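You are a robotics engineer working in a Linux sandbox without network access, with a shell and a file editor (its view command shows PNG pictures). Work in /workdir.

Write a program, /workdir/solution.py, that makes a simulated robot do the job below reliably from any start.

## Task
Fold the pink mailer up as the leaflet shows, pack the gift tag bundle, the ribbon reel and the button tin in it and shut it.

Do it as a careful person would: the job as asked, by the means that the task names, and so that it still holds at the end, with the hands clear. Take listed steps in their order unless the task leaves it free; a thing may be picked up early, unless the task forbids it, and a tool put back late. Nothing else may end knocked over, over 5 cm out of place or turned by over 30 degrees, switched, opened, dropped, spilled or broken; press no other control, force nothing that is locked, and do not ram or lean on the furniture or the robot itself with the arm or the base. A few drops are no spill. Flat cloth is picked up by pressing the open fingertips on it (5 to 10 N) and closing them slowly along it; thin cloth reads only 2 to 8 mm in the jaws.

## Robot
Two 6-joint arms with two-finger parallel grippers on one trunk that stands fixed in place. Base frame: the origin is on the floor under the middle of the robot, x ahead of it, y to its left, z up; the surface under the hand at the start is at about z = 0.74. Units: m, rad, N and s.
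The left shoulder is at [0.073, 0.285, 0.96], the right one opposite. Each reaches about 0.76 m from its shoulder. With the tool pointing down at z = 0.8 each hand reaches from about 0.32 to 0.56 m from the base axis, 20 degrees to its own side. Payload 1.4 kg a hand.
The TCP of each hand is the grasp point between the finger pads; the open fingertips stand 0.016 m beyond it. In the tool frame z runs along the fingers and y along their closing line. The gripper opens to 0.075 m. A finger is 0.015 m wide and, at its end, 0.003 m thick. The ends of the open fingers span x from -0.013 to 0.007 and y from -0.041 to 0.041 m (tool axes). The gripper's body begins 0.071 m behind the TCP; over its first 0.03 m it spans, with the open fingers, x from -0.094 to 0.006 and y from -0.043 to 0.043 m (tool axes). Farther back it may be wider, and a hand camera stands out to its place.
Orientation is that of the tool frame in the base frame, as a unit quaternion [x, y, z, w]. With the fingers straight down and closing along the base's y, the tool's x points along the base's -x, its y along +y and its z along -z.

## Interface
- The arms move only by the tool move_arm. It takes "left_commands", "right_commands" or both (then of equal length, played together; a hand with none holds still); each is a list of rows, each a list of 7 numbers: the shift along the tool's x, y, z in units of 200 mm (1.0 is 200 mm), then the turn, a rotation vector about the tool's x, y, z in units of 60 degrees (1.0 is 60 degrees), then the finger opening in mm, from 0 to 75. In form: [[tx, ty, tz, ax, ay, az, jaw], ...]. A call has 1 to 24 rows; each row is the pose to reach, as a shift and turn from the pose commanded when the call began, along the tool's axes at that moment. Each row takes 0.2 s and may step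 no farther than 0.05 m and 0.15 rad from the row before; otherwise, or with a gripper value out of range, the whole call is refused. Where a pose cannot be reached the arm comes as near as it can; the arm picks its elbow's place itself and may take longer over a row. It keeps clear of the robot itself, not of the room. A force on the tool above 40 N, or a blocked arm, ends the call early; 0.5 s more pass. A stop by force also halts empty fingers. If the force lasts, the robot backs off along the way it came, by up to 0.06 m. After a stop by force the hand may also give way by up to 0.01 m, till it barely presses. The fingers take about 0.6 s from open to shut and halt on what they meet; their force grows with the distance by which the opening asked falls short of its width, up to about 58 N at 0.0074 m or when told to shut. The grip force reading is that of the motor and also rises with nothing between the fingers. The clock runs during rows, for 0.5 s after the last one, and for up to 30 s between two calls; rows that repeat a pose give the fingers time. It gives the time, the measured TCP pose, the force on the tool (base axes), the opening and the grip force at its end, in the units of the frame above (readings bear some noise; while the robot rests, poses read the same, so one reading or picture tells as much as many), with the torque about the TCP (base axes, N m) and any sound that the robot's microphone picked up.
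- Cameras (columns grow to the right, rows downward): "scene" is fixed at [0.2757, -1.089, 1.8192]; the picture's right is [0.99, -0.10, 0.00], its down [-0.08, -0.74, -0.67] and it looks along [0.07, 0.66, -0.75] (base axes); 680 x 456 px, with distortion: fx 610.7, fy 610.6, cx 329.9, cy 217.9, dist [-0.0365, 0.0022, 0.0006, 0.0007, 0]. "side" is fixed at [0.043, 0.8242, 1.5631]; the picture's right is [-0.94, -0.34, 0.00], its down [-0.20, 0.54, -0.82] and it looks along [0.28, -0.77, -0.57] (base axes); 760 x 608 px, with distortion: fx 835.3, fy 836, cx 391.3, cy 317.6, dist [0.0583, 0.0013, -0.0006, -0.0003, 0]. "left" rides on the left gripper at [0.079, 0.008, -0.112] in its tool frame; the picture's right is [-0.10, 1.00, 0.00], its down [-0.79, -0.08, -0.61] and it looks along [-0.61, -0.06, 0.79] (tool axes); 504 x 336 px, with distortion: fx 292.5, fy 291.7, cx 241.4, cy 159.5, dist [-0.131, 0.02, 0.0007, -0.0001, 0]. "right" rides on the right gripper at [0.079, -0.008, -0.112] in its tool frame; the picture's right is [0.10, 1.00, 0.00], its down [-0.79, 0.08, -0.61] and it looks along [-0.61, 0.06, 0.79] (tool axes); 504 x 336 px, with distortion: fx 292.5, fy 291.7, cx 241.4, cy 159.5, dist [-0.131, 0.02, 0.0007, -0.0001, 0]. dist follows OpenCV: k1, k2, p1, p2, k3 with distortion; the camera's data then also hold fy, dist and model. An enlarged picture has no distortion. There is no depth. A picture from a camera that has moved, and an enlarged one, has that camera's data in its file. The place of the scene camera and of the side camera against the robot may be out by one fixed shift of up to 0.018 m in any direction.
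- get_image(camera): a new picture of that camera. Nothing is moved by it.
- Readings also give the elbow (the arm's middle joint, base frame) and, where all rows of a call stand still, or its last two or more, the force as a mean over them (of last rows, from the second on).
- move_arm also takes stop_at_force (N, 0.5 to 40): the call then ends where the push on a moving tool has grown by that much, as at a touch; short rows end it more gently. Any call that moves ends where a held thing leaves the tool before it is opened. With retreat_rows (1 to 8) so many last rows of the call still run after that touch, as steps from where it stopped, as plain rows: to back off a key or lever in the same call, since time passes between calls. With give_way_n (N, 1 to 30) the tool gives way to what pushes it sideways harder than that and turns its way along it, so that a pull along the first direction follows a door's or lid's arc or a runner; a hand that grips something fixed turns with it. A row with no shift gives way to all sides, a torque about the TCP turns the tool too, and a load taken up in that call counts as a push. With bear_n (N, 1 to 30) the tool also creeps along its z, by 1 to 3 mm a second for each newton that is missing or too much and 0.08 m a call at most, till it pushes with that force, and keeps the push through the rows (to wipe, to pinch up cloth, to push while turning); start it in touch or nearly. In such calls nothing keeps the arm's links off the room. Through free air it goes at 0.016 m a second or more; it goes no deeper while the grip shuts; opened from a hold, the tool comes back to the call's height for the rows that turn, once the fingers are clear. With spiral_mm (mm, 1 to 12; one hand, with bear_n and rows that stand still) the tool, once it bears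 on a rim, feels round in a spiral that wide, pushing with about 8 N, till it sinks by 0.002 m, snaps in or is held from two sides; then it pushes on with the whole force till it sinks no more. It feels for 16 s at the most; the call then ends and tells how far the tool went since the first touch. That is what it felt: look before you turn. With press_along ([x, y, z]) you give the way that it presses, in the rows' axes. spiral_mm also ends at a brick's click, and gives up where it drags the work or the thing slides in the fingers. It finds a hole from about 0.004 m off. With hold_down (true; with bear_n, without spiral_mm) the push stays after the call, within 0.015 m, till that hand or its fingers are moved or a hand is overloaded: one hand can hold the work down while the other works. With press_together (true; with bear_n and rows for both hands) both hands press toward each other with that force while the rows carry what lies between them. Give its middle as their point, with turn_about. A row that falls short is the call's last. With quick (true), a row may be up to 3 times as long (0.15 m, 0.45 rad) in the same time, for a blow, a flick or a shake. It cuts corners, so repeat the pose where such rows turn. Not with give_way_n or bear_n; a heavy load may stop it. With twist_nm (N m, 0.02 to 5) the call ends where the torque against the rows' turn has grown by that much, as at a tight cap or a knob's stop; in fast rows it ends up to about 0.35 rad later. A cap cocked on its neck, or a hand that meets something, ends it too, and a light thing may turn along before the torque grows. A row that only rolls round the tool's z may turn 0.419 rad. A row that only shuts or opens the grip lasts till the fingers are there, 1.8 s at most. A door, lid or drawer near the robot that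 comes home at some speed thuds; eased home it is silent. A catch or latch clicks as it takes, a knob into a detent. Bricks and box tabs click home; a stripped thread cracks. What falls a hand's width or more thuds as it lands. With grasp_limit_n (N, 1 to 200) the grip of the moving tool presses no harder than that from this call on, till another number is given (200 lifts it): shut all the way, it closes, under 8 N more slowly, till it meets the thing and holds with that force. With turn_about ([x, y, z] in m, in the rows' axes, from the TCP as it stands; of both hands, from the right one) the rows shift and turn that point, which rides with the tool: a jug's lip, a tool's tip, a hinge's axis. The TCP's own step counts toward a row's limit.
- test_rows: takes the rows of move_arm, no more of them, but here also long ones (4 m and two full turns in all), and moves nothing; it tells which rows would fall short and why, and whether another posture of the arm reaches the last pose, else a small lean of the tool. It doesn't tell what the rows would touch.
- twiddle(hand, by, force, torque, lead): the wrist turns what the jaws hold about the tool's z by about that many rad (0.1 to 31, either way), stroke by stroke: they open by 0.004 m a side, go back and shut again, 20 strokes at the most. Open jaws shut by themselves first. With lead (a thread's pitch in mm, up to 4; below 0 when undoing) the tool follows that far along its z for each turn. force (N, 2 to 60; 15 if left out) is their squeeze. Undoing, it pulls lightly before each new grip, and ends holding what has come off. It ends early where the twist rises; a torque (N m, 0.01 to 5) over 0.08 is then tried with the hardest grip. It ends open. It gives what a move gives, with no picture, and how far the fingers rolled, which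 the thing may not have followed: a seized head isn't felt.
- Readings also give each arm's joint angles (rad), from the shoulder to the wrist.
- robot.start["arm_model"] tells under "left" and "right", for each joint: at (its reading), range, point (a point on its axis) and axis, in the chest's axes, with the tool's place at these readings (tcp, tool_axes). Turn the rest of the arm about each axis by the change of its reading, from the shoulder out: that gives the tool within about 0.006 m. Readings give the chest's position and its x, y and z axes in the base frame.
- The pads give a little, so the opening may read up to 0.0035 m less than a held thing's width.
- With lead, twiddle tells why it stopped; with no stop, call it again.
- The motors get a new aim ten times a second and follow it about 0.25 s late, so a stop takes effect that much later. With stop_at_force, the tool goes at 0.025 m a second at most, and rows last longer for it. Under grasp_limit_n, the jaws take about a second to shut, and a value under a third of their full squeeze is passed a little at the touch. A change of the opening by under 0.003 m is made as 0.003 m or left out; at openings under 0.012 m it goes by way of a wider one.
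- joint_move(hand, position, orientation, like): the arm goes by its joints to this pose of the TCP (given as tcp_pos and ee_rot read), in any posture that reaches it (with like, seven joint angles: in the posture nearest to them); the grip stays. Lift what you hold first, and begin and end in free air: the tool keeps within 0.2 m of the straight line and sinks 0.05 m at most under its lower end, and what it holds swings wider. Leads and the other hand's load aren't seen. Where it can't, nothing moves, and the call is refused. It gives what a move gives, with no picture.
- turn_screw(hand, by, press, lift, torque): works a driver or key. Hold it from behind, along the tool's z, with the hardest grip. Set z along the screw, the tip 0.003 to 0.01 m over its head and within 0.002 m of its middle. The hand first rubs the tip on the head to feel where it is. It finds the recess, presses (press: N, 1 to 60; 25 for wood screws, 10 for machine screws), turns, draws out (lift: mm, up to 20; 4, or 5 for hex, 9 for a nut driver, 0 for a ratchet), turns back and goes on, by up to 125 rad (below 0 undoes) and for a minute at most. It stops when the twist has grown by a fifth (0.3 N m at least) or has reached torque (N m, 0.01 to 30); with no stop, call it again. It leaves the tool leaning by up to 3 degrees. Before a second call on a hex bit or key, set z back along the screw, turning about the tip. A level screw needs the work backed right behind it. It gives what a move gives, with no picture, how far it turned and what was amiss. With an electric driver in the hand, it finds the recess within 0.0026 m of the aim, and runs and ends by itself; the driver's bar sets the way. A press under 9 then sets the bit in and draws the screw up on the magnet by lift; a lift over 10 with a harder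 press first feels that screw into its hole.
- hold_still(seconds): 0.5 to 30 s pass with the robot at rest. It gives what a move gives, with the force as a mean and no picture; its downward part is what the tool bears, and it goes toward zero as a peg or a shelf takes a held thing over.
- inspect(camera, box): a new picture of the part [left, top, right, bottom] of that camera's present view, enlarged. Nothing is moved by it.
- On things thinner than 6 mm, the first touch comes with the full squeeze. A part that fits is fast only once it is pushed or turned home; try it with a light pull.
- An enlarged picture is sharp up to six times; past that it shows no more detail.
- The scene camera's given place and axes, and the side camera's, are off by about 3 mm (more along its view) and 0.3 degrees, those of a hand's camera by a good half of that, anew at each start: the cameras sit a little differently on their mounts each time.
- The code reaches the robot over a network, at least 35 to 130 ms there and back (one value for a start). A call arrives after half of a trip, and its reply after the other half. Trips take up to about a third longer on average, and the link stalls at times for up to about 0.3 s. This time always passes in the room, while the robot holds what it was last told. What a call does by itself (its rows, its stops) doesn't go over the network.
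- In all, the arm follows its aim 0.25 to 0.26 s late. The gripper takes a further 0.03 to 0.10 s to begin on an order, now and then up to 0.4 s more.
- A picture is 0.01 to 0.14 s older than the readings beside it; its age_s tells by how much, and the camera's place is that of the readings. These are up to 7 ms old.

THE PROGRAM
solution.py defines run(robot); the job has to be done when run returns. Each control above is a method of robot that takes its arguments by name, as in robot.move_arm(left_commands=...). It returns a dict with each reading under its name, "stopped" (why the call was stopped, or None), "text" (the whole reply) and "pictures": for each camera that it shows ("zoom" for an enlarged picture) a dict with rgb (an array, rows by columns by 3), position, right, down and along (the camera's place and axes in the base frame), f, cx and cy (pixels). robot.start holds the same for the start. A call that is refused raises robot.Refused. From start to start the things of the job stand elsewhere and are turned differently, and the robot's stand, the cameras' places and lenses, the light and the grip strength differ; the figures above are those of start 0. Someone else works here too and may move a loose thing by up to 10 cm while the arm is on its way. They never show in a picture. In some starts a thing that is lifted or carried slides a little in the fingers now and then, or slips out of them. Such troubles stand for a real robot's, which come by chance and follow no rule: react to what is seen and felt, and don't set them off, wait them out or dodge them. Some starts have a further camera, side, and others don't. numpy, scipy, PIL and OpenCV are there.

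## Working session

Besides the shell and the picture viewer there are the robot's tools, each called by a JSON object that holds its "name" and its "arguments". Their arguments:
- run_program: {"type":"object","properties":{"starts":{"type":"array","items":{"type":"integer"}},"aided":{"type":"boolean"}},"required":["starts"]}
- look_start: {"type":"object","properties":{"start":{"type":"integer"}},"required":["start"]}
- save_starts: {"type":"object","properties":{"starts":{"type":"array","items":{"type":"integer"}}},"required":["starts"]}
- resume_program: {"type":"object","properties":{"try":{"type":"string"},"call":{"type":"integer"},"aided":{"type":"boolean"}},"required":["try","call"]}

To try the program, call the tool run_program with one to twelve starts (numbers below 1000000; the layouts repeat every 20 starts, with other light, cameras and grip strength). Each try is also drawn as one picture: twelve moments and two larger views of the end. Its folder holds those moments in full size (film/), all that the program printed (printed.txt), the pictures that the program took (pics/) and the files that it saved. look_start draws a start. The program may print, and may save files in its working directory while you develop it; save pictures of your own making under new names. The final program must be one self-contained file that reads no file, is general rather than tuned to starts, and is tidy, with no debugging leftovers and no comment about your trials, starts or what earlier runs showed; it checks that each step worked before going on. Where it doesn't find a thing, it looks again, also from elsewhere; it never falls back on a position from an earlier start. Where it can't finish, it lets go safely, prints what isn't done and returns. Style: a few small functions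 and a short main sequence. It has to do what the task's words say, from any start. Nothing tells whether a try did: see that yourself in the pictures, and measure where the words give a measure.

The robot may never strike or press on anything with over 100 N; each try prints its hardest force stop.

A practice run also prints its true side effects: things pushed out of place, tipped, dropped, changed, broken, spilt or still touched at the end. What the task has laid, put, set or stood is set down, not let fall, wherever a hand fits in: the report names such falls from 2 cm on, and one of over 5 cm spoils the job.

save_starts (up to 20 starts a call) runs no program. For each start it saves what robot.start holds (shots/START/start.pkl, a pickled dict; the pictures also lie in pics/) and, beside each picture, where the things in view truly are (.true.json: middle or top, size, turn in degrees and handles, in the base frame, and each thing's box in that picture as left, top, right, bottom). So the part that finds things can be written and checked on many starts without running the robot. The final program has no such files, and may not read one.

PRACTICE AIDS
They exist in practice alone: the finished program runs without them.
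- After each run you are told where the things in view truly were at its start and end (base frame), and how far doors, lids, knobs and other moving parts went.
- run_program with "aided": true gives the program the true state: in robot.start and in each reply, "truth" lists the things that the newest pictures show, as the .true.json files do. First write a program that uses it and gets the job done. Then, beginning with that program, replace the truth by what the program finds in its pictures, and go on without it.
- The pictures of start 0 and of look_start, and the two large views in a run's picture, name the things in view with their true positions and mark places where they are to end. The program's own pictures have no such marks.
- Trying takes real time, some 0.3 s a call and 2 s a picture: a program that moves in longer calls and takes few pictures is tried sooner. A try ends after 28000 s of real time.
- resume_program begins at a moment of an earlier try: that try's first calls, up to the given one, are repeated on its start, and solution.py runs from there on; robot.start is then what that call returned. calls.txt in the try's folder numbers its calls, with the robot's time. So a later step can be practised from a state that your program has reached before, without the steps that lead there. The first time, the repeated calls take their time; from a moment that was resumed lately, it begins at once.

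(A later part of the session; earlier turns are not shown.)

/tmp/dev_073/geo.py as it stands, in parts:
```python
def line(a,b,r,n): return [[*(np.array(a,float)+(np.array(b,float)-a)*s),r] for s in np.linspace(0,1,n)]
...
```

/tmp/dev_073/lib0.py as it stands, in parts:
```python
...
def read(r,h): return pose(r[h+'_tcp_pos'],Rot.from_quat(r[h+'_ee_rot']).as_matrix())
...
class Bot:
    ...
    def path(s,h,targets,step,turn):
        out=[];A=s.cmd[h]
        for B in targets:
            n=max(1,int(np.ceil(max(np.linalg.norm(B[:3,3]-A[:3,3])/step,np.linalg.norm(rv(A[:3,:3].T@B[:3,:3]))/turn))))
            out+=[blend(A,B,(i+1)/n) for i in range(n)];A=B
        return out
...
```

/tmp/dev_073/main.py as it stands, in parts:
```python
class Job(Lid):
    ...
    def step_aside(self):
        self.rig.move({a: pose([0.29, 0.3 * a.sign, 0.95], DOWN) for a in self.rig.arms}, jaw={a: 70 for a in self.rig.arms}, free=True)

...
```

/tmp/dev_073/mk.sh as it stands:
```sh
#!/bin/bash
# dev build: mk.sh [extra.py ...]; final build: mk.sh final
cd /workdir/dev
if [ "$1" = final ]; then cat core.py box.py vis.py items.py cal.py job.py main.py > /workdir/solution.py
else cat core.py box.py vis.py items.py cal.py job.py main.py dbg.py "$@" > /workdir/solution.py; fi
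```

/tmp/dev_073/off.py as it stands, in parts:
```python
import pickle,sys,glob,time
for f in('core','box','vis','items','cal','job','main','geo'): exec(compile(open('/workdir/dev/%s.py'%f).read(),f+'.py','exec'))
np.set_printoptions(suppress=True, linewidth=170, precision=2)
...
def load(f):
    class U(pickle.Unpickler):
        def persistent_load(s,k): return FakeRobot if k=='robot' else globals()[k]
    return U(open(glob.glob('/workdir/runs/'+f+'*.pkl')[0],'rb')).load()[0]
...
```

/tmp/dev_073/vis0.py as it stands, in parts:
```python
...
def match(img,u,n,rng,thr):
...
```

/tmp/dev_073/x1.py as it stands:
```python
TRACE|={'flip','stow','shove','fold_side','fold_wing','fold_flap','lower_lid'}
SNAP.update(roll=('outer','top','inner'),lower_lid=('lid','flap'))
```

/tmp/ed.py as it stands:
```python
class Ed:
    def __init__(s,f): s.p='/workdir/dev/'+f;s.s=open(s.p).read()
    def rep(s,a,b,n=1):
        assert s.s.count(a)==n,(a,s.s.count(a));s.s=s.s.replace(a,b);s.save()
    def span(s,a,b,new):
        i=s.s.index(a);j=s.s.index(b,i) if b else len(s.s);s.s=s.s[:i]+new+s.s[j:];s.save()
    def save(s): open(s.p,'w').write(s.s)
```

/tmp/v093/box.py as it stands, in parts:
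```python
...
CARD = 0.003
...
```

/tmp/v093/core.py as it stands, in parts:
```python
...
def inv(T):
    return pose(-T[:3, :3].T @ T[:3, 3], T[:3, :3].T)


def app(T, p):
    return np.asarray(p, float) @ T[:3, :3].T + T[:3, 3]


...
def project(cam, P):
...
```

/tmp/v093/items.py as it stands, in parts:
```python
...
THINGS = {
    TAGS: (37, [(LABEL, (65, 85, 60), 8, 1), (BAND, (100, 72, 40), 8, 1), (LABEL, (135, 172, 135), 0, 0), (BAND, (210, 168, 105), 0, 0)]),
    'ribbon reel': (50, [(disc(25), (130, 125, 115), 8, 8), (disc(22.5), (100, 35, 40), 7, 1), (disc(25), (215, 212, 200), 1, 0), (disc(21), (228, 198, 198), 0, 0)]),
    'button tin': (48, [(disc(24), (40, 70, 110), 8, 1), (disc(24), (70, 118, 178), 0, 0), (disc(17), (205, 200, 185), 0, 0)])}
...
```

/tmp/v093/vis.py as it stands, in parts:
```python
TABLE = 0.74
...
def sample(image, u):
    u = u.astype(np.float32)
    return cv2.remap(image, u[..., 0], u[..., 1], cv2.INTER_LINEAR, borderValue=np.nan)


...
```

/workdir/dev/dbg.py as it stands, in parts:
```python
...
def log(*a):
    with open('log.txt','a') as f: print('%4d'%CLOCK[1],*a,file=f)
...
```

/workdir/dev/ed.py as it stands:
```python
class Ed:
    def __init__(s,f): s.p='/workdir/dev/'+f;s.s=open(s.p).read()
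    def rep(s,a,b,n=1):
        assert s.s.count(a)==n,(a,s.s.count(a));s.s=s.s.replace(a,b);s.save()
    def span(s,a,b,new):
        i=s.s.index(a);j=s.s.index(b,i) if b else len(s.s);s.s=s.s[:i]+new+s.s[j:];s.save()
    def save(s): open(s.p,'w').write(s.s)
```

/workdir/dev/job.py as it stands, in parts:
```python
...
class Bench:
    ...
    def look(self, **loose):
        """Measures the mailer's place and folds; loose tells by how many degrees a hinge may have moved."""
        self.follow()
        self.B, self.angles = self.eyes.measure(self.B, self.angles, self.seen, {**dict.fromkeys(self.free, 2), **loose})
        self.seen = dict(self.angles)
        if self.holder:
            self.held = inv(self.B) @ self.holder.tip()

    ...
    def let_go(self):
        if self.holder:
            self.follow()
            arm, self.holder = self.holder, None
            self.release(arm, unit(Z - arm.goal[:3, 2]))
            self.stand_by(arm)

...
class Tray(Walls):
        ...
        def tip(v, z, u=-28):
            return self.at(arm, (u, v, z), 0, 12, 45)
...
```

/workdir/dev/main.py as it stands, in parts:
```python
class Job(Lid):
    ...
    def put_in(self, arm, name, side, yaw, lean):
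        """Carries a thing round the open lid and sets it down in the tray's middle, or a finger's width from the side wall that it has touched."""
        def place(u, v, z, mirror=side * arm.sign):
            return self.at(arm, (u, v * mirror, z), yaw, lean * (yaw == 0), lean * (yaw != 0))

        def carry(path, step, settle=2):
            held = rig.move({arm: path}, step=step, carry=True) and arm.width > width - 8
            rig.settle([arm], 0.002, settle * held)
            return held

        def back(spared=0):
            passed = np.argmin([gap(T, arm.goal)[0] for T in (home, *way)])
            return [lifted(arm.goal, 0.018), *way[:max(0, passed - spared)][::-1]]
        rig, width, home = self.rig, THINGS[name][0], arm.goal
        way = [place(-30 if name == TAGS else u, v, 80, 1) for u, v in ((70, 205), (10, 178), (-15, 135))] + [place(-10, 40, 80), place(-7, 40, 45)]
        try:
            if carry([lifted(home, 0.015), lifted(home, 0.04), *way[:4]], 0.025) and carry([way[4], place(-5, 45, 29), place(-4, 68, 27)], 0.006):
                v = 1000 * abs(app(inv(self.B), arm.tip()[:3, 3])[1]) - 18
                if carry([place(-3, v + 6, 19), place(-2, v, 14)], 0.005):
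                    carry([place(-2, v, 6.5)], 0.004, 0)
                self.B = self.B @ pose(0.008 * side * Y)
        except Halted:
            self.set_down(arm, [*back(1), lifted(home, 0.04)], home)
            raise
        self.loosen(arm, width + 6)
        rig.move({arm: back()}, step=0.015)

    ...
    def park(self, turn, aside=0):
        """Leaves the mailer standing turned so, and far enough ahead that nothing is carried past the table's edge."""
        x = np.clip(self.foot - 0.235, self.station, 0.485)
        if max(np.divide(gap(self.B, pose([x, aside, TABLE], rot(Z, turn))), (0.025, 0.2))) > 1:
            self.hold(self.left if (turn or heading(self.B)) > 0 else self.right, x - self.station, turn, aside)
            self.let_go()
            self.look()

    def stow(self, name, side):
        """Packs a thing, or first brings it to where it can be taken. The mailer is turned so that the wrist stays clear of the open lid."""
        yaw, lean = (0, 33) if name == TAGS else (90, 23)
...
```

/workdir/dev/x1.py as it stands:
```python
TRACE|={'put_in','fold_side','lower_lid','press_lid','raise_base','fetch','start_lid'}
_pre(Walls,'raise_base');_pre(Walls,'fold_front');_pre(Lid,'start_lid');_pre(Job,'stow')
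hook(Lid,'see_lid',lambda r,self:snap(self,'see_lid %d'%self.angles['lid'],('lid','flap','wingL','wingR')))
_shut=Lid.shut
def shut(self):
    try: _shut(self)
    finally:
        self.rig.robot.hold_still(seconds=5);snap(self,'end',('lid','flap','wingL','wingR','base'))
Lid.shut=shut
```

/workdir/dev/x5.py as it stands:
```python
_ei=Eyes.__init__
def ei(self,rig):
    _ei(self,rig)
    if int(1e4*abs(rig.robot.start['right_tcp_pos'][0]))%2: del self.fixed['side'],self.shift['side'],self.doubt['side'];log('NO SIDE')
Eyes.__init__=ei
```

{"name": "resume_program", "arguments": {"try": "095_start206", "call": 262, "aided": true}}

```text
start 206: the program ran to its end; ended at 608 s after 117 calls; force stops 0; side effects: none; picture: runs/098_start206/film.png
truly, at the start (base frame, m): pink mailer middle [0.325, -0.115, 0.741], turned -77.0 degrees; gift tag bundle middle [0.388, 0.077, 0.748], turned 170.0 degrees; pink mailer inside top [0.328, -0.114, 0.743], turned -77.0 degrees; ribbon reel middle [0.343, -0.409, 0.748], turned 61.0 degrees; button tin middle [0.423, -0.36, 0.748], turned 21.0 degrees; pink mailer right front ear middle [0.275, -0.242, 0.741], turned to -0.0 degrees (shut 90.0, open 0.0); pink mailer right wall top middle [0.358, -0.261, 0.741], turned to -0.0 degrees (shut 90.0, open 0.0); pink mailer right outer wall middle [0.352, -0.232, 0.741], turned to -0.0 degrees (shut 90.0, open 0.0); pink mailer right inner wall middle [0.365, -0.289, 0.741], turned to 0.0 degrees (shut 90.0, open 0.0); pink mailer left outer wall middle [0.297, 0.002, 0.741], turned to -0.0 degrees (shut 90.0, open 0.0); pink mailer left wall top middle [0.291, 0.031, 0.741], turned to -0.0 degrees (shut 90.0, open 0.0); pink mailer left front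 ear middle [0.225, -0.023, 0.741], turned to -0.0 degrees (shut 90.0, open 0.0); pink mailer left inner wall middle [0.284, 0.059, 0.741], turned to -0.0 degrees (shut 90.0, open 0.0); pink mailer front wall middle [0.249, -0.132, 0.741], turned to 0.0 degrees (shut 90.0, open 0.0); pink mailer left back ear middle [0.374, 0.012, 0.741], turned to 0.0 degrees (shut 90.0, open 0.0); pink mailer right back ear middle [0.425, -0.207, 0.741], turned to 0.0 degrees (shut 90.0, open 0.0)
truly, at the end (base frame, m): pink mailer middle [0.412, -0.011, 0.741], turned -130.0 degrees; gift tag bundle middle [0.417, -0.009, 0.751], turned 140.0 degrees; pink mailer inside top [0.415, -0.014, 0.743], turned -130.0 degrees; ribbon reel middle [0.441, 0.027, 0.751], turned 114.0 degrees; button tin middle [0.387, -0.039, 0.751], turned 71.0 degrees; pink mailer right lid wing middle [0.388, -0.122, 0.845], turned to 1.3 degrees (shut 90.0, open 0.0); pink mailer right wall top middle [0.355, -0.081, 0.794], turned to 94.6 degrees (shut 90.0, open 0.0); pink mailer left wall top middle [0.47, 0.058, 0.795], turned to 85.0 degrees (shut 90.0, open 0.0); pink mailer right outer wall middle [0.353, -0.084, 0.768], turned to 89.5 degrees (shut 90.0, open 0.0); pink mailer left lid wing middle [0.519, 0.031, 0.845], turned to -7.9 degrees (shut 90.0, open 0.0); pink mailer left front ear middle [0.447, 0.076, 0.767], turned to 89.4 degrees (shut 90.0, open 0.0); pink mailer right inner wall middle [0.357, -0.078, 0.768], turned to 84.6 degrees (shut 90.0, open 0.0); pink mailer left outer wall middle [0.472, 0.061, 0.768], turned to 89.5 degrees (shut 90.0, open 0.0); pink mailer left inner wall middle [0.467, 0.055, 0.769], turned to 94.2 degrees (shut 90.0, open 0.0); pink mailer left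 back ear middle [0.492, 0.039, 0.767], turned to 89.4 degrees (shut 90.0, open 0.0); pink mailer lid middle [0.453, -0.045, 0.844], turned to 0.1 degrees (shut 90.0, open 0.0)
truly, parts that move: pink mailer right front ear turns from 90 (shut) to 0 (open) degrees: -0 at the start, -0 to -0 on the way, -0 at the end; pink mailer right wall top turns from 90 (shut) to 0 (open) degrees: -0 at the start, -0 to 94.7 on the way, 94.6 at the end; pink mailer right outer wall turns from 90 (shut) to 0 (open) degrees: -0 at the start, -0 to 89.5 on the way, 89.5 at the end; pink mailer right inner wall turns from 90 (shut) to 0 (open) degrees: 0 at the start, 0 to 84.6 on the way, 84.6 at the end; pink mailer left outer wall turns from 90 (shut) to 0 (open) degrees: -0 at the start, -0 to 90.5 on the way, 89.5 at the end; pink mailer left wall top turns from 90 (shut) to 0 (open) degrees: -0 at the start, -0 to 99.4 on the way, 85 at the end; pink mailer left front ear turns from 90 (shut) to 0 (open) degrees: -0 at the start, -0 to 92.3 on the way, 89.4 at the end; pink mailer left inner wall turns from 90 (shut) to 0 (open) degrees: -0 at the start, -0 to 108.9 on the way, 94.2 at the end
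done
```

```bash
cd /workdir/runs; cat $(ls -d 098*)/log.txt | cut -c1-130 | grep -v "thing find"
```

```text
 262 RESUMED /workdir/runs/095_start206/ck3_262.json 0.0156
 263 ~fold_side:1233 L (-29 235 24) e(-1 3 -1) F(0 1 3) w0.0
 264 ~fold_side:1233 L (-25 195 4) e(3 7 -4) F(6 4 -3) w0.0
 265 ~fold_side:1233 L (-17 189 12) e(-2 5 -2) F(-6 1 2) w0.0
 267 ~fold_side:1234 L (-12 76 26) e(-3 -2 -0) F(-4 3 4) w46.2
 268 STOP lock_tab/roll stopped in row 6 (left hand): the held thing left the tool; 
 269 ~fold_side:1239 L (-4 89 15) e(3 -0 4) F(1 -2 0) w10.5
 269 ~fold_side:1239 L (-4 89 15) e(3 -0 4) F(1 -2 0) w10.5
 270 ~fold_side:1239 L (-4 90 14) e(3 1 3) F(-4 3 3) w9.2
 271 ~fold_side:1239 L (-4 90 14) e(3 0 5) F(-5 5 4) w9.2
 272 HEARD fold_side/lock_tab heard click
 272 ~fold_side:1239 L (-9 90 3) e(-2 1 -6) F(2 -1 13) w9.2
 273 ~fold_side:1239 L (-7 91 5) e(-0 1 -4) F(-1 1 -6) w9.2
 274 ~fold_side:1239 L (-8 93 6) e(-1 3 -3) F(4 -3 -4) w24.1
 275 ~fold_side:1241 L (-3 90 99) e(4 -0 5) F(-0 1 -4) w24.1
 276 ~fold_side:1245 L (-4 87 72) e(-4 1 -0) F(0 -1 2) w0.0
 277 ~fold_side:1245 L (0 85 70) e(0 -1 -2) F(-3 1 2) w0.0
 278 ~fold_side:1245 L (-0 85 74) e(-0 -1 2) F(-1 -0 -4) w0.0
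 279 ~fold_side:1245 L (2 84 74) e(2 -1 2) F(6 -4 0) w0.0
 280 ~fold_side:1245 L (3 84 60) e(3 -2 1) F(1 -1 3) w0.0
 281 ~fold_side:1245 L (-2 86 54) e(-2 1 -3) F(0 -1 15) w0.0
 282 ~fold_side:1245 L (5 84 112) e(5 -2 2) F(-1 0 -4) w0.0
 286 look fold_side/look (417.0 2.9 -0.3) err(0.0 1.7 0.0) back=88/89 oL=87/? tL=84/85 iL=89/94
 286 CK ck4_286 pack the things t=462
 292 look hold/look (421.0 0.9 -40.7) err(-0.5 -1.0 -0.4) back=89/89
 298 look park/look (422.5 1.7 -39.6) err(0.7 -0.2 -0.3)
 298 CK ck4_298 stow t=474
 304 thing sight tag 0.86 (381.0 335.0 171.0) (383.0 326.0 171) z8
 309 ~put_in:1598 L (-11 -0 79) e(-1 -0 -1) F(-8 -0 -1) w36.0
 310 ~put_in:1598 L (-5 -1 27) e(-1 -1 -0) F(-6 0 2) w36.0
 311 ~put_in:1600 L (-3 -0 13) e(-1 -0 -1) F(-8 -0 2) w36.0
 312 ~put_in:1601 L (2 -0 10) e(4 -0 4) F(-1 -0 3) w36.0
 313 ~put_in:1606 L (4 -0 11) e(1 0 1) F(-3 -0 -0) w36.0
 314 ~put_in:1606 L (4 0 11) e(1 1 1) F(-0 0 -2) w42.8
 315 ~put_in:1607 L (-30 205 81) e(-0 0 1) F(-7 -5 1) w42.8
 319 look stow/look (422.7 2.5 -39.7) err(0.4 0.6 -0.4)
 321 covered 3392 tag(2 1 11) reel(203 -360 8) tin(233 -271 8)
 322 CK ck4_322 stow t=517
 328 thing sight reel 0.91 (349.0 -408.0 0.0) (343.0 -409.0 61) z8
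 335 ~put_in:1598 R (-10 39 79) e(-0 -1 -1) F(-1 -10 0) w48.6
 336 ~put_in:1598 R (-6 66 26) e(-2 -2 -1) F(-2 -11 1) w48.6
 337 ~put_in:1598 R (-2 69 27) e(2 1 -0) F(-1 -10 2) w48.6
 338 ~put_in:1600 R (-3 55 13) e(-1 4 -1) F(-1 10 -2) w48.6
 339 ~put_in:1600 R (-3 49 13) e(-1 -2 -1) F(0 7 -3) w48.6
 340 ~put_in:1600 R (-2 49 13) e(-0 -1 -1) F(-1 -1 -3) w48.6
 341 ~put_in:1601 R (-2 56 11) e(0 6 4) F(-1 -1 3) w48.6
 342 ~put_in:1606 R (-3 49 12) e(-1 1 1) F(0 -0 1) w48.6
 343 ~put_in:1606 R (-3 49 12) e(-1 1 1) F(0 -4 1) w55.8
 345 ~put_in:1607 R (69 -213 82) e(-1 -0 2) F(-5 -4 -0) w55.8
 349 look stow/look (426.4 6.2 -40.3) err(0.5 1.6 -0.0)
 351 covered 5016 tag(2 -5 11) reel(-3 46 11) tin(237 -271 8)
 352 CK ck4_352 stow t=565
 358 thing sight tin 0.94 (430.0 -358.0 0.0) (423.0 -360.0 21) z8
 363 ~put_in:1598 R (-9 -39 80) e(1 1 -0) F(0 -7 -0) w47.3
 364 ~put_in:1598 R (-5 -63 27) e(-1 5 0) F(1 7 -3) w47.3
 365 ~put_in:1598 R (-5 -69 27) e(-1 -1 -0) F(1 5 -5) w47.3
 366 ~put_in:1600 R (-3 -51 13) e(-1 -0 -1) F(-1 -6 2) w47.3
 367 ~put_in:1601 R (-2 -47 11) e(0 4 4) F(-0 -2 5) w47.3
 368 ~put_in:1606 R (-2 -38 11) e(-1 1 1) F(1 2 1) w47.3
 369 ~put_in:1606 R (-2 -38 11) e(-1 1 1) F(1 2 -1) w54.1
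 370 ~put_in:1607 R (68 -198 80) e(-2 -1 0) F(-4 -5 -1) w54.1
 374 look stow/look (416.5 -5.6 -39.3) moved(0.1 -7.3 1.0) err(1.0 1.1 0.0)
 376 covered 7032 tag(3 5 11) reel(-2 48 11) tin(-1 -38 11)
 378 CK ck5_378 end t=608
 379 done t=608 real=410 wR=1 tR=95 tL=85 oR=90 wL=-8 feL=89 iR=85 oL=90 iL=94 beL=89 lid=0 base=0
```

```bash
cd /workdir/dev; cat off.py | head -40; cat > /tmp/cov.py <<'EOF'
import sys,glob,pickle,re
sys.path.insert(0,'/workdir/dev')
exec(''.join(open('/workdir/dev/%s.py'%n).read() for n in 'core box vis items cal job main'.split()))
ims=[]
for f in sorted(glob.glob('/workdir/runs/09[458]_start*/cover*.pkl')):
    d=pickle.load(open(f,'rb'));cam=d['cam'];cam['rgb']=cv2.imdecode(cam['jpg'],1);B=d['B']
    n=int(f[-8:-4]);line=[l for l in open(f.rsplit('/',1)[0]+'/log.txt') if l.startswith('%4d covered'%n)][0]
    if int(line.split()[2])<4000: continue
    P = np.stack(np.meshgrid(np.arange(-55, 55, 1), np.arange(-100, 101, 1), 19), -1)[:, :, 0] / 1000
    im=np.nan_to_num(sample(cam['rgb'].astype(np.float32), project(cam, app(B, P)))).astype(np.uint8)[::-1].copy()
    for v in(75,-75): im[100-v,::3]=255
    cv2.putText(im,f[16:17]+f[23:26],(2,12),0,.4,(255,255,0));ims.append(im)
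ims=ims[-36:];ims+=[0*ims[0]]*(-len(ims)%12)
cv2.imwrite('/tmp/a.png',np.vstack([np.hstack(ims[i:i+12]) for i in range(0,len(ims),12)])[...,::-1])
EOF
python3 /tmp/cov.py
```

```text
import pickle,sys,glob,time
for f in('core','box','vis','items','cal','job','main','geo'): exec(compile(open('/workdir/dev/%s.py'%f).read(),f+'.py','exec'))
np.set_printoptions(suppress=True, linewidth=170, precision=2)
def bp(B): return '(%.1f %.1f %.1f)'%(B[0,3]*1e3,B[1,3]*1e3,heading(B))
class FakeRobot:
    start=pickle.load(open('/workdir/shots/1/start.pkl','rb'));Refused=KeyError
    def hold_still(seconds): pass
rig=Rig(FakeRobot);L,R=rig.arms
def load(f):
    class U(pickle.Unpickler):
        def persistent_load(s,k): return FakeRobot if k=='robot' else globals()[k]
    return U(open(glob.glob('/workdir/runs/'+f+'*.pkl')[0],'rb')).load()[0]
def slab(a,q,jaw):
    S,lab=spheres(a,q,jaw);h=(np.hypot(np.maximum(S[:,0]-.15,0),np.maximum(np.abs(S[:,2]-.895)-.025,0))-S[:,3])*1000
    return round(h.min()),lab[h.argmin()],(S[h.argmin()]*1000).round()
```

View /tmp/a.png

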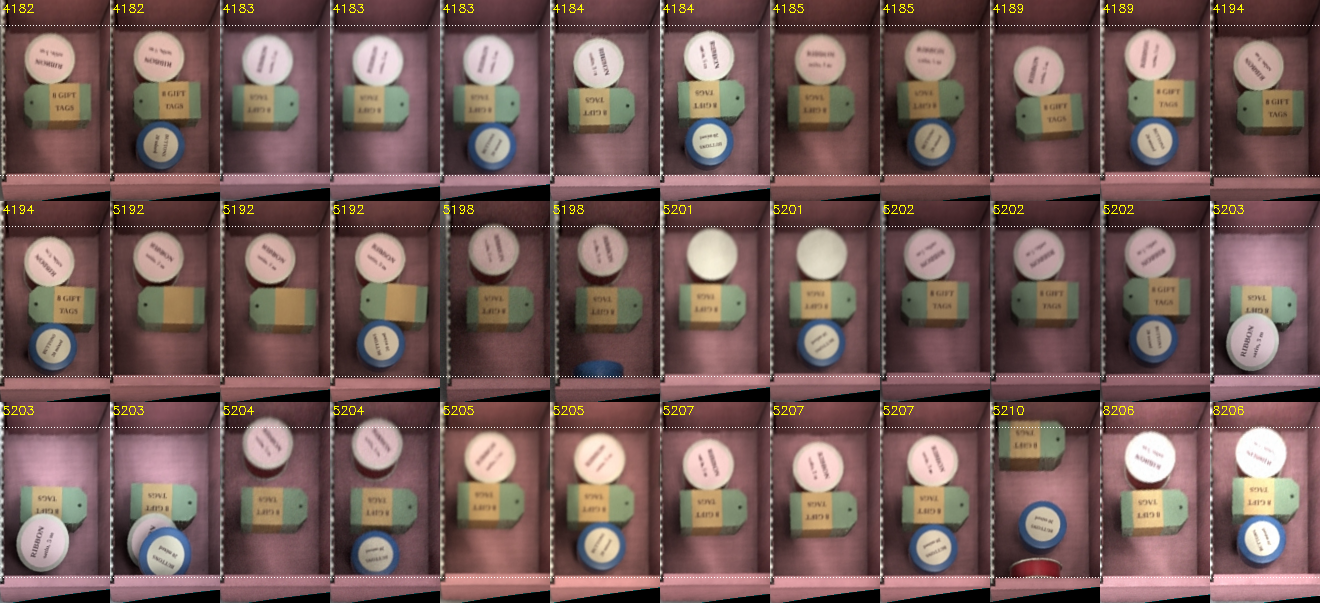

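```bash
cd /workdir/runs; sed -n '/DROP ribbon/,/CK ck5/p' 095_start204/log.txt | cut -c1-120 | grep -v "thing find" | sed -e 's/ t[LR]=.*//' | head -62;  echo; sed -n '/DROP ribbon/,/CK ck5/p' 095_start198/log.txt | cut -c1-150 | grep -v "thing find" | sed -e 's/ t[LR]=.*//' | sed -n 14,52p
```

```text
 357 DROP ribbon reel [ -15. -116.   78.]
 358 ~put_in:1602 R (-15 -118 81) e(0 -0 -0) F(0 2 -2) w24.1
 359 ~put_in:1602 R (-15 -117 81) e(-0 -0 -0) F(-1 -0 -2) w56.3
 360 ~put_in:1603 R (67 -208 79) e(-3 -3 -1) F(-5 -4 0) w56.3
 364 look stow/look (427.4 -5.5 -40.6) err(0.3 -0.1 -0.8)
 366 covered 2692 tag(0 -4 11) reel(-18 -122 8) tin(343 -351 8)
 367 CK ck4_367 stow t=542
 382 look hold/look (426.1 -6.0 -40.6) err(-0.3 -1.3 -0.9) front=90/90 back=89/?
 385 pinched park/hold R (-50 -37 29) e(2 5 3) F(1 4 1) w2.4
 392 look hold/look (423.6 130.6 0.5) err(-0.1 2.8 -0.7) back=89/90
 398 look park/look (422.6 127.9 0.0) err(0.8 0.0 -0.2)
 400 thing sight reel 0.92 (337.0 -84.0 0.0) (323.0 -83.0 -124) z8
 405 CK ck4_405 stow t=585
 412 look hold/look (422.2 127.6 -0.1) err(0.4 -0.3 -0.3) front=89/90 back=89/90
 415 pinched park/hold R (-49 -40 27) e(3 2 1) F(1 1 0) w2.2
 422 look hold/look (418.9 1.3 -39.6) err(0.1 -0.6 -0.8) back=89/90
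 428 look park/look (418.8 0.8 -39.6) err(0.4 -1.0 -0.8)
 430 thing sight reel 0.90 (330.0 -329.0 0.0) (320.0 -321.0 -128) z8
 435 ~put_in:1595 R (-6 41 78) e(4 1 -2) F(-1 -9 -1) w48.9
 436 ~put_in:1595 R (-11 36 79) e(-1 -4 -1) F(1 0 -4) w48.9
 437 ~put_in:1595 R (-11 42 80) e(-1 2 0) F(1 1 -1) w48.9
 438 ~put_in:1595 R (-6 65 24) e(-2 -3 -3) F(-2 -11 0) w48.9
 439 HEARD settle/play6 right hand out of reach, approached as far as the arm can row 1 (row 1: the arm would meet the o
 439 REFUSED joint_move it found no way there; nothing moved
 440 HEARD set_down/play6 right hand out of reach, approached as far as the arm can row 1 (row 1: the arm would meet the
 440 REFUSED joint_move it found no way there; nothing moved
 448 HEARD back_off/play6 the right forearm leant on something, up to 4 N 
 449 HEARD stand_by/play6 the right forearm leant on something, up to 7 N 
 454 look pack/look (421.0 2.8 -39.9) err(-0.2 -0.1 -0.1)
 456 covered 4768 tag(-0 -4 11) reel(-8 59 11) tin(352 -353 8)
 457 CK ck4_457 stow t=645
 463 thing sight tin 0.93 (459.0 -497.0 0.0) (452.0 -490.0 101) z8
 470 ~put_in:1595 R (-7 -41 80) e(3 -1 0) F(-1 -7 1) w47.1
 471 ~put_in:1595 R (-8 -44 79) e(2 -4 -1) F(-1 -7 0) w75.0
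 472 ~put_in:1595 R (-8 -44 79) e(2 -4 -1) F(-0 -9 0) w24.0
 472 DROP button tin [-10. -44.  75.]
 473 ~put_in:1602 R (-6 -44 79) e(2 -0 0) F(-1 -2 -0) w24.0
 474 ~put_in:1602 R (-6 -44 79) e(2 0 0) F(-0 1 -0) w54.0
 475 ~put_in:1603 R (71 -207 80) e(1 -2 -0) F(-5 -3 -1) w54.0
 479 look stow/look (421.4 3.0 -39.9) err(-0.0 0.3 -0.1)
 481 covered 6772 tag(-0 -4 11) reel(-8 59 11) tin(-9 -52 11)
 483 CK ck5_483 fold the wings t=686

 513 look hold/look (405.7 127.4 -0.1) err(-0.6 1.5 -0.1) front=89/90 back=88/90
 516 pinched park/hold R (-50 -40 28) e(2 2 2) F(0 -0 0) w2.3
 532 look hold/look (405.9 -1.4 -40.4) err(-0.9 0.1 -0.5) back=88/90
 539 look park/look (406.7 -1.0 -40.2) err(-0.5 0.9 -0.3)
 541 thing sight reel 0.91 (355.0 -332.0 0.0) (342.0 -331.0 -167) z8
 546 ~put_in:1595 R (-11 41 82) e(-1 1 2) F(0 -11 -0) w48.6
 547 ~put_in:1595 R (-11 37 79) e(-1 -3 -1) F(1 -0 2) w48.6
 548 ~put_in:1595 R (-10 41 80) e(0 1 0) F(0 1 2) w48.6
 549 HEARD carry/play6 right hand out of reach, approached as far as the arm can row 13 (row 13: the arm would meet the other arm; short by 0.004 m an
 549 REFUSED joint_move it found no way there; nothing moved
 550 HEARD set_down/play6 right hand out of reach, approached as far as the arm can row 1 (row 1: the arm would meet the other arm; short by 0.041 m a
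 550 REFUSED joint_move it found no way there; nothing moved
 558 HEARD back_off/play6 right hand out of reach, approached as far as the arm can row 2 (row 2: the arm would meet the other arm; short by 0.014 m a
 566 look pack/look (410.7 -4.1 -43.2) moved(5.0 0.3 -2.9) err(-2.0 0.9 -0.2)
 568 covered 4876 tag(0 0 11) reel(-5 55 11) tin(129 -350 8)
 569 CK ck4_569 stow t=737
 591 thing sight tin 0.87 (265.0 -357.0 0.0) (258.0 -353.0 28) z8
 598 ~put_in:1595 R (-13 -88 81) e(-3 -48 1) F(1 -7 0) w47.5
 599 ~put_in:1595 R (-13 -89 80) e(-3 -49 0) F(2 -7 -0) w74.5
 600 ~put_in:1595 R (-13 -89 80) e(-3 -49 0) F(1 -7 0) w24.1
 600 DROP button tin [-14. -90.  78.]
 601 ~put_in:1602 R (-14 -89 81) e(-0 0 0) F(1 -2 -0) w24.1
 602 ~put_in:1602 R (-14 -89 81) e(-0 0 1) F(1 -1 0) w54.0
 603 ~put_in:1603 R (67 -207 78) e(-3 -2 -2) F(-3 -4 -2) w54.0
 608 look stow/look (411.4 -5.1 -43.1) err(-0.8 0.6 -0.1)
 610 covered 5600 tag(1 -1 11) reel(-5 55 11) tin(-14 -76 27)
 612 CK ck5_612 fold the wings t=791
```

```bash
cd /workdir/dev; cat > e1.py <<'EOF'
from ed import Ed
m=Ed('main.py')
m.rep("""                v = 1000 * abs(app(inv(self.B), arm.tip()[:3, 3])[1]) - 18
                if carry([place(-3, v + 6, 19), place(-2, v, 14)], 0.005):
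                    carry([place(-2, v, 6.5)], 0.004, 0)
""","""                v = 1000 * abs(app(inv(self.B), arm.tip()[:3, 3])[1]) - 17
                carry([place(-3, v + 6, floor + 9), place(-2, v, floor + 1.5)], 0.005)
""")
m.rep("rig, width, home = self.rig, THINGS[name][0], arm.goal\n","rig, width, home, floor = self.rig, THINGS[name][0], arm.goal, 1000 * (arm.tip()[2, 3] - TABLE + CARD)\n")
m.rep("""            self.let_go()
            self.look()

    def stow""","""            self.let_go()
            self.look()
            self.step_aside(*self.rig.arms)

    def stow""")
EOF
python3 e1.py; cd ../runs; grep -h -A2 -E "STOP.*(carry|put_in|set_down|pick).*left the tool" 0[5-9]*/log.txt /dev/null | cut -c1-140 | head -40; grep -l -E "STOP.*(carry|put_in|set_down|pick).*left the tool" 0*/log.txt; grep -l "CK ck5" 0*/log.txt | sed -e 's/.*start//' -e 's,/.*,,' | sort -un | wc -l; grep -h -E "look.*moved\((-?[0-9]{2,3}\.|[-0-9.]+ -?[0-9]{2,3}\.)" 09[345]*/log.txt | cut -c1-120 | head -40
```

```text
 363 STOP put_in/carry stopped in row 22 (right hand): the held thing left the tool
 363 ~put_in:1570 R (-22 -99 81) e(0 0 0) F(1 -1 0) w24.9
 364 ~put_in:1574 R (-22 -99 81) e(-0 0 0) F(1 0 0) w56.0
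--
 425 STOP put_in/carry stopped in row 7 (right hand): the held thing left the tool;
 425 ~put_in:1570 R (286 -193 51) e(0 0 0) F(0 1 0) w23.6
 426 ~put_in:1574 R (286 -193 51) e(-0 0 0) F(-0 0 -1) w53.6
--
 417 STOP carry/play6 stopped in row 7 (right hand): the held thing left the tool;
 417 ~put_in:1581 R (218 -198 59) e(0 0 0) F(1 1 0) w23.4
 418 ~put_in:1588 R (219 -198 59) e(0 -0 0) F(-2 -1 -1) w11.2
093_start168/log.txt
093_start176/log.txt
094_start183/log.txt
75
  51 look drag/look (433.5 -13.3 -5.3) moved(3.9 -36.7 -3.5) err(1.2 1.4 0.4)
  87 look drag/look (424.8 8.3 -10.7) moved(-24.1 21.6 -13.1) err(1.1 0.6 -0.4)
 297 look fold_back/look (436.3 -30.7 27.5) moved(11.6 -15.3 10.2) err(-0.2 -0.1 0.0) front=88/? back=89/? beL=-15/-15 b
 627 look pack/look (435.9 -8.8 -41.2) moved(3.7 -15.2 0.1) err(-1.6 0.8 0.3) tL=90/82 iL=90/97
  53 look drag/look (378.6 -1.4 -3.8) moved(-11.3 -11.7 -0.3) err(-0.8 0.9 0.1)
 150 look fold_back/look (430.8 -15.4 27.2) moved(17.1 -8.3 9.2) err(0.7 -0.3 0.2) front=94/? back=89/? beL=-11/-10 beR=
 436 look stow/look (409.3 -12.8 -39.8) moved(-0.5 -10.1 1.3) err(0.4 -0.2 0.2) tL=90/82 iL=90/97
  54 look drag/look (420.0 -1.2 -4.3) moved(-12.0 -2.7 -2.2) err(-0.1 0.1 -0.9)
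 170 look fold_back/look (423.6 -22.9 31.2) moved(18.1 -8.9 13.7) err(-0.2 -0.6 0.5) front=93/? back=89/? beL=-12/-11 be
  58 look drag/look (389.7 -0.4 -2.0) moved(-7.6 10.5 0.7) err(0.4 0.1 -0.5)
  46 look drag/look (333.1 -1.4 -2.4) moved(-12.9 -13.8 3.3) err(0.5 -0.1 -0.2)
  86 look drag/look (349.7 -5.9 39.3) moved(-16.3 14.4 -11.9) err(0.3 -0.5 -0.0)
  69 look drag/look (433.9 -14.5 -4.1) moved(2.3 -43.6 -2.0) err(0.3 0.1 -0.2)
  46 look drag/look (413.0 -2.0 -1.0) moved(-14.1 -7.1 4.8) err(0.6 0.5 -0.5)
  97 look drag/look (417.5 -0.8 -3.0) moved(-15.6 -2.2 1.6) err(0.2 -0.8 0.1)
 425 look stow/look (544.1 -42.0 -18.5) moved(114.4 60.5 22.0) err(98.0 45.0 11.6) base=0/89 tL=90/81 iL=90/98
 441 look hold/look (532.3 -45.6 -32.3) moved(-10.0 -7.2 -13.8) err(102.0 22.8 0.8) base=0/90 front=110/90 back=94/90
 464 look pack/look (538.9 -36.7 -34.8) moved(0.8 11.0 -2.4) err(101.7 0.4 0.3) base=0/90 front=110/91 tL=90/81 iL=90/98
 515 look stow/look (511.9 61.4 -24.7) moved(-78.1 73.2 10.0) err(55.5 0.0 31.4) base=0/90 front=111/91 tL=90/81 iL=90/9
 106 look drag/look (347.7 1.3 43.6) moved(-9.9 14.3 -9.3) err(-0.4 -1.8 0.1)
 180 look fold_back/look (421.0 -17.7 31.6) moved(19.0 -8.9 13.5) err(-0.6 -1.1 0.0) front=91/? back=89/? beL=-13/-13 be
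  67 look drag/look (363.3 3.4 -2.0) moved(-6.2 13.8 1.5) err(-0.8 0.9 0.2)
 106 look drag/look (365.6 -11.7 33.7) moved(-32.5 22.2 -18.6) err(-0.3 -2.6 -0.3)
 119 look drag/look (388.2 -5.5 44.6) moved(-11.8 4.6 -0.9) err(-0.9 -2.1 -0.4)
 443 look pack/look (418.5 -4.0 -40.0) moved(0.8 -13.5 1.2) err(1.3 0.2 0.0)
 441 look stow/look (367.5 99.6 -53.1) moved(-107.3 43.3 -12.0) err(-1.0 0.1 -0.1)
  87 look drag/look (313.5 -5.9 39.1) moved(-18.0 14.6 -13.0) err(-0.9 -1.5 0.8)
 218 look fold_back/look (391.8 -23.3 26.6) moved(10.8 -9.8 8.1) err(0.2 -0.7 0.3) front=90/? back=88/? beL=-9/-9 beR=-2
  48 look drag/look (413.4 -3.3 -0.5) moved(-16.6 -6.2 4.7) err(-0.2 -0.5 0.3)
 116 look drag/look (417.9 0.4 -2.5) moved(-13.4 -1.8 0.9) err(0.5 0.1 -0.0)
 412 look stow/look (445.4 -18.1 -39.4) moved(0.8 -12.0 0.6) err(-0.4 0.1 -0.9) tL=90/84
  75 look drag/look (387.2 -0.6 -3.6) moved(-8.6 -10.0 -0.1) err(-0.8 0.3 0.9)
  54 look drag/look (377.4 -2.0 -2.7) moved(-14.8 -10.8 0.9) err(-0.1 0.7 0.1)
  85 look flip_front/look (412.0 1.4 -5.4) moved(-10.0 -2.0 -0.9) err(-0.2 -0.6 0.1) front=11/?
  67 look drag/look (319.4 0.2 -2.4) moved(-11.6 -6.5 1.1) err(-0.8 0.5 -0.3)
 104 look drag/look (343.7 2.4 45.4) moved(-9.2 14.7 -8.4) err(0.4 -1.4 0.8)
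 172 look fold_back/look (405.1 -21.1 25.2) moved(11.9 -5.8 7.5) err(-0.5 -0.6 0.7) front=89/? back=89/? beL=-10/-10 beR
  46 look drag/look (388.7 3.0 -2.3) moved(-7.1 10.7 1.2) err(-0.4 -0.1 -0.4)
 191 look fold_back/look (418.8 -19.0 27.6) moved(17.0 -8.0 9.7) err(-1.0 -0.7 0.2) front=89/? back=89/? beL=-12/-11 beR
  55 look drag/look (308.3 4.1 2.0) moved(-27.7 -18.7 8.7) err(2.3 0.7 -0.2)
```

```bash
cd /workdir/runs; sed -n '/^ 40[0-9] /,/^ 47[0-9] /p' 094_start183/log.txt | cut -c1-140 | sed -e 's/ t[LR]=.*//' | head -50; grep -h "thing sight" 09[345]*/log.txt | grep False | cut -c1-100 | head -20
```

```text
 403 look stow/look (432.7 4.6 -40.8) err(0.6 0.5 0.3)
 405 covered 5052 tag(-8 -3 11) reel(-6 41 11) tin(286 -194 8)
 406 CK ck4_406 stow t=619
 410 thing find tin 0.88 (517.0 -333.0 0.0) (517.0 -328.0 15) z8
 412 thing sight tin 0.92 (520.0 -333.0 0.0) (517.0 -328.0 15) z8
 417 STOP carry/play6 stopped in row 7 (right hand): the held thing left the tool;
 417 ~put_in:1581 R (218 -198 59) e(0 0 0) F(1 1 0) w23.4
 418 ~put_in:1588 R (219 -198 59) e(0 -0 0) F(-2 -1 -1) w11.2
 419 ~put_in:1588 R (219 -197 59) e(0 0 0) F(-2 -1 -1) w53.6
 420 ~put_in:1589 R (220 -196 79) e(2 2 2) F(-1 0 -3) w53.6
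 424 look stow/look (432.5 4.7 -40.9) err(0.3 0.4 0.3)
 426 covered 5036 tag(-8 -3 11) reel(-6 41 11) tin(245 -192 8)
 427 CK ck4_427 stow t=647
 431 thing find tin 0.89 (487.0 -305.0 0.0) (487.0 -300.0 -29) z8
 433 thing sight tin 0.91 (491.0 -304.0 0.0) (487.0 -300.0 -29) z8
 439 ~put_in:1581 R (-10 -37 82) e(-0 3 2) F(1 -7 -0) w47.1
 440 ~put_in:1581 R (-10 -43 78) e(-0 -3 -2) F(1 -1 2) w47.1
 441 ~put_in:1581 R (-8 -37 81) e(2 3 1) F(2 1 -3) w47.1
 442 ~put_in:1581 R (-6 -62 27) e(-2 6 0) F(1 7 -2) w47.1
 443 ~put_in:1581 R (-4 -68 27) e(-0 -0 0) F(-0 6 -5) w47.1
 444 ~put_in:1583 R (-3 -52 11) e(-1 0 4) F(-0 -6 5) w47.1
 445 ~put_in:1588 R (-3 -44 11) e(0 0 0) F(1 -2 -0) w47.1
 446 ~put_in:1588 R (-3 -44 11) e(0 0 0) F(-1 -2 -1) w54.1
 447 ~put_in:1589 R (70 -197 80) e(0 0 0) F(-5 -3 -1) w54.1
 451 look stow/look (422.6 -6.3 -40.6) moved(-0.3 -6.9 0.3) err(0.5 0.4 -0.5)
 453 covered 6920 tag(-7 -1 11) reel(-5 42 11) tin(-2 -44 11)
 455 CK ck5_455 fold the wings t=692
 458 look hold/look (423.0 -6.9 -40.5) err(1.2 0.2 -0.4) front=89/? back=88/?
 461 pinched fold/hold R (-52 -39 30) e(0 3 4) F(-0 -3 4) w2.6
 468 look hold/look (440.5 0.7 -0.1) err(0.5 1.0 0.1) back=89/90
 468 CK ck5_468 fold_wing t=703
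 471 pinched fold_wing/start_wing L (55 107 113) e(-0 1 2) F(-10 -1 1) w2.1
 519 thing sight tag 0.17 False (468.0 -51.0 -1) z64
 546 thing sight tag 0.47 False (468.0 -51.0 -1) z64
 573 thing sight tag 0.47 False (468.0 -51.0 -1) z64
 600 thing sight tag 0.47 False (466.0 -47.0 -3) z65
 627 thing sight tag 0.47 False (463.0 -43.0 -2) z65
```

```bash
cd /workdir/runs; f=$(grep -l "moved(-107.3" 09[345]*/log.txt); echo $f; grep -B22 -A22 "moved(-107.3" $f | cut -c1-150 | sed -e 's/ t[LR]=.*//'; cat > /tmp/mv.py <<'EOF'
import re,glob,numpy as np
for f in sorted(glob.glob('/workdir/runs/0[6-9]*/log.txt')):
    last={}
    for l in open(f):
        m=re.match(r'\s*(\d+) thing (\w+) (\w+) [\d.]+ (False|\(.*?\)) \(([-\d.]+) ([-\d.]+) ',l)
        if m:
            p=np.array([float(m[5]),float(m[6])])
            if m[2]=='sight' and m[3] in last and last[m[3]][1]>int(m[1])-4 and np.linalg.norm(p-last[m[3]][0])>15: print(f[14:],l.strip()[:90],last[m[3]])
            last[m[3]]=p,int(m[1])
EOF
python3 /tmp/mv.py
```

```text
093_start176/log.txt
 382 thing find reel 0.69 False (420.0 -431.0 16) z8
 382 thing find tin 0.87 (576.0 -377.0 0.0) (571.0 -375.0 -22) z8
 387 thing find reel 0.79 (417.0 -436.0 0.0) (420.0 -431.0 16) z8
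 389 thing sight reel 0.90 (424.0 -435.0 0.0) (420.0 -431.0 16) z8
 395 ~put_in:1570 R (-9 41 80) e(1 1 0) F(-1 -9 -0) w49.0
 396 ~put_in:1571 R (-5 66 27) e(-1 -2 -0) F(-1 -11 0) w49.0
 397 ~put_in:1571 R (-5 70 28) e(-1 2 1) F(-1 -10 2) w49.0
 398 ~put_in:1571 R (-4 61 21) e(-0 -7 -6) F(0 10 -3) w49.0
 399 ~put_in:1573 R (-5 44 9) e(-3 4 2) F(-1 1 4) w49.0
 400 ~put_in:1573 R (-5 43 8) e(-3 3 2) F(-1 5 2) w49.0
 401 ~put_in:1573 R (-4 43 8) e(-2 3 2) F(-2 9 3) w49.0
 402 ~put_in:1574 R (-2 41 7) e(-0 1 0) F(-2 3 2) w56.0
 404 ~put_in:1576 R (-32 -218 77) e(-2 -3 -3) F(-1 5 -2) w56.0
 409 look stow/look (425.1 2.5 -41.1) err(-0.3 0.6 -0.1)
 411 covered 4604 tag(7 -8 11) reel(-7 34 11) tin(363 -187 8)
 412 CK ck4_412 stow t=561
 417 thing find tin 0.87 (576.0 -377.0 0.0) (571.0 -375.0 -22) z8
 419 thing sight tin 0.95 (577.0 -380.0 0.0) (571.0 -375.0 -22) z8
 425 STOP put_in/carry stopped in row 7 (right hand): the held thing left the tool;
 425 ~put_in:1570 R (286 -193 51) e(0 0 0) F(0 1 0) w23.6
 426 ~put_in:1574 R (286 -193 51) e(-0 0 0) F(-0 0 -1) w53.6
 428 ~put_in:1576 R (-32 -219 82) e(-2 -4 2) F(-1 6 -2) w53.6
 441 look stow/look (367.5 99.6 -53.1) moved(-107.3 43.3 -12.0) err(-1.0 0.1 -0.1)
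 443 covered 4680 tag(6 -8 11) reel(-8 34 11) tin(502 -142 8)
 444 CK ck4_444 stow t=600
 449 thing find tin 0.87 (556.0 -386.0 0.0) (552.0 -385.0 -7) z8
 451 thing sight tin 0.95 (557.0 -390.0 0.0) (552.0 -385.0 -7) z8
 458 HEARD put_in/carry right hand out of reach, approached as far as the arm can row 24 (row 24: the arm would meet the robot's body; short by 0.019 
 465 HEARD back_off/jaws heard thud
 474 look pack/look (367.8 99.7 -53.0) err(-0.8 0.4 -0.0)
 476 covered 4712 tag(6 -8 11) reel(-8 34 11) tin(15 -216 -686)
 477 CK ck4_477 stow t=640
 482 thing find tin 0.36 False (199.0 -41.0 25) z-686
 487 thing find tin 0.26 False (199.0 -41.0 25) z-686
 492 thing find tin 0.34 False (199.0 -41.0 25) z-686
 497 thing find tin 0.35 False (199.0 -41.0 25) z-686
 502 thing find tin 0.34 False (199.0 -41.0 25) z-686
 507 thing find tin 0.31 False (199.0 -41.0 25) z-686
 510 FAILED the button tin is not in sight @ pack/stow/find t=659 real=1245 flap=-0
```

```bash
cd /workdir/dev; python3 dry.py 0.65 | tail -3; ./mk.sh x1.py x5.py
```

```text
fold_flap                  arms=11(j5/finger) joint=9(RJ4)
lower_lid                  box=11(Rfinger:lid [ -8. -25. 146.])
rows 2830.0 -> 566.0 s
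```

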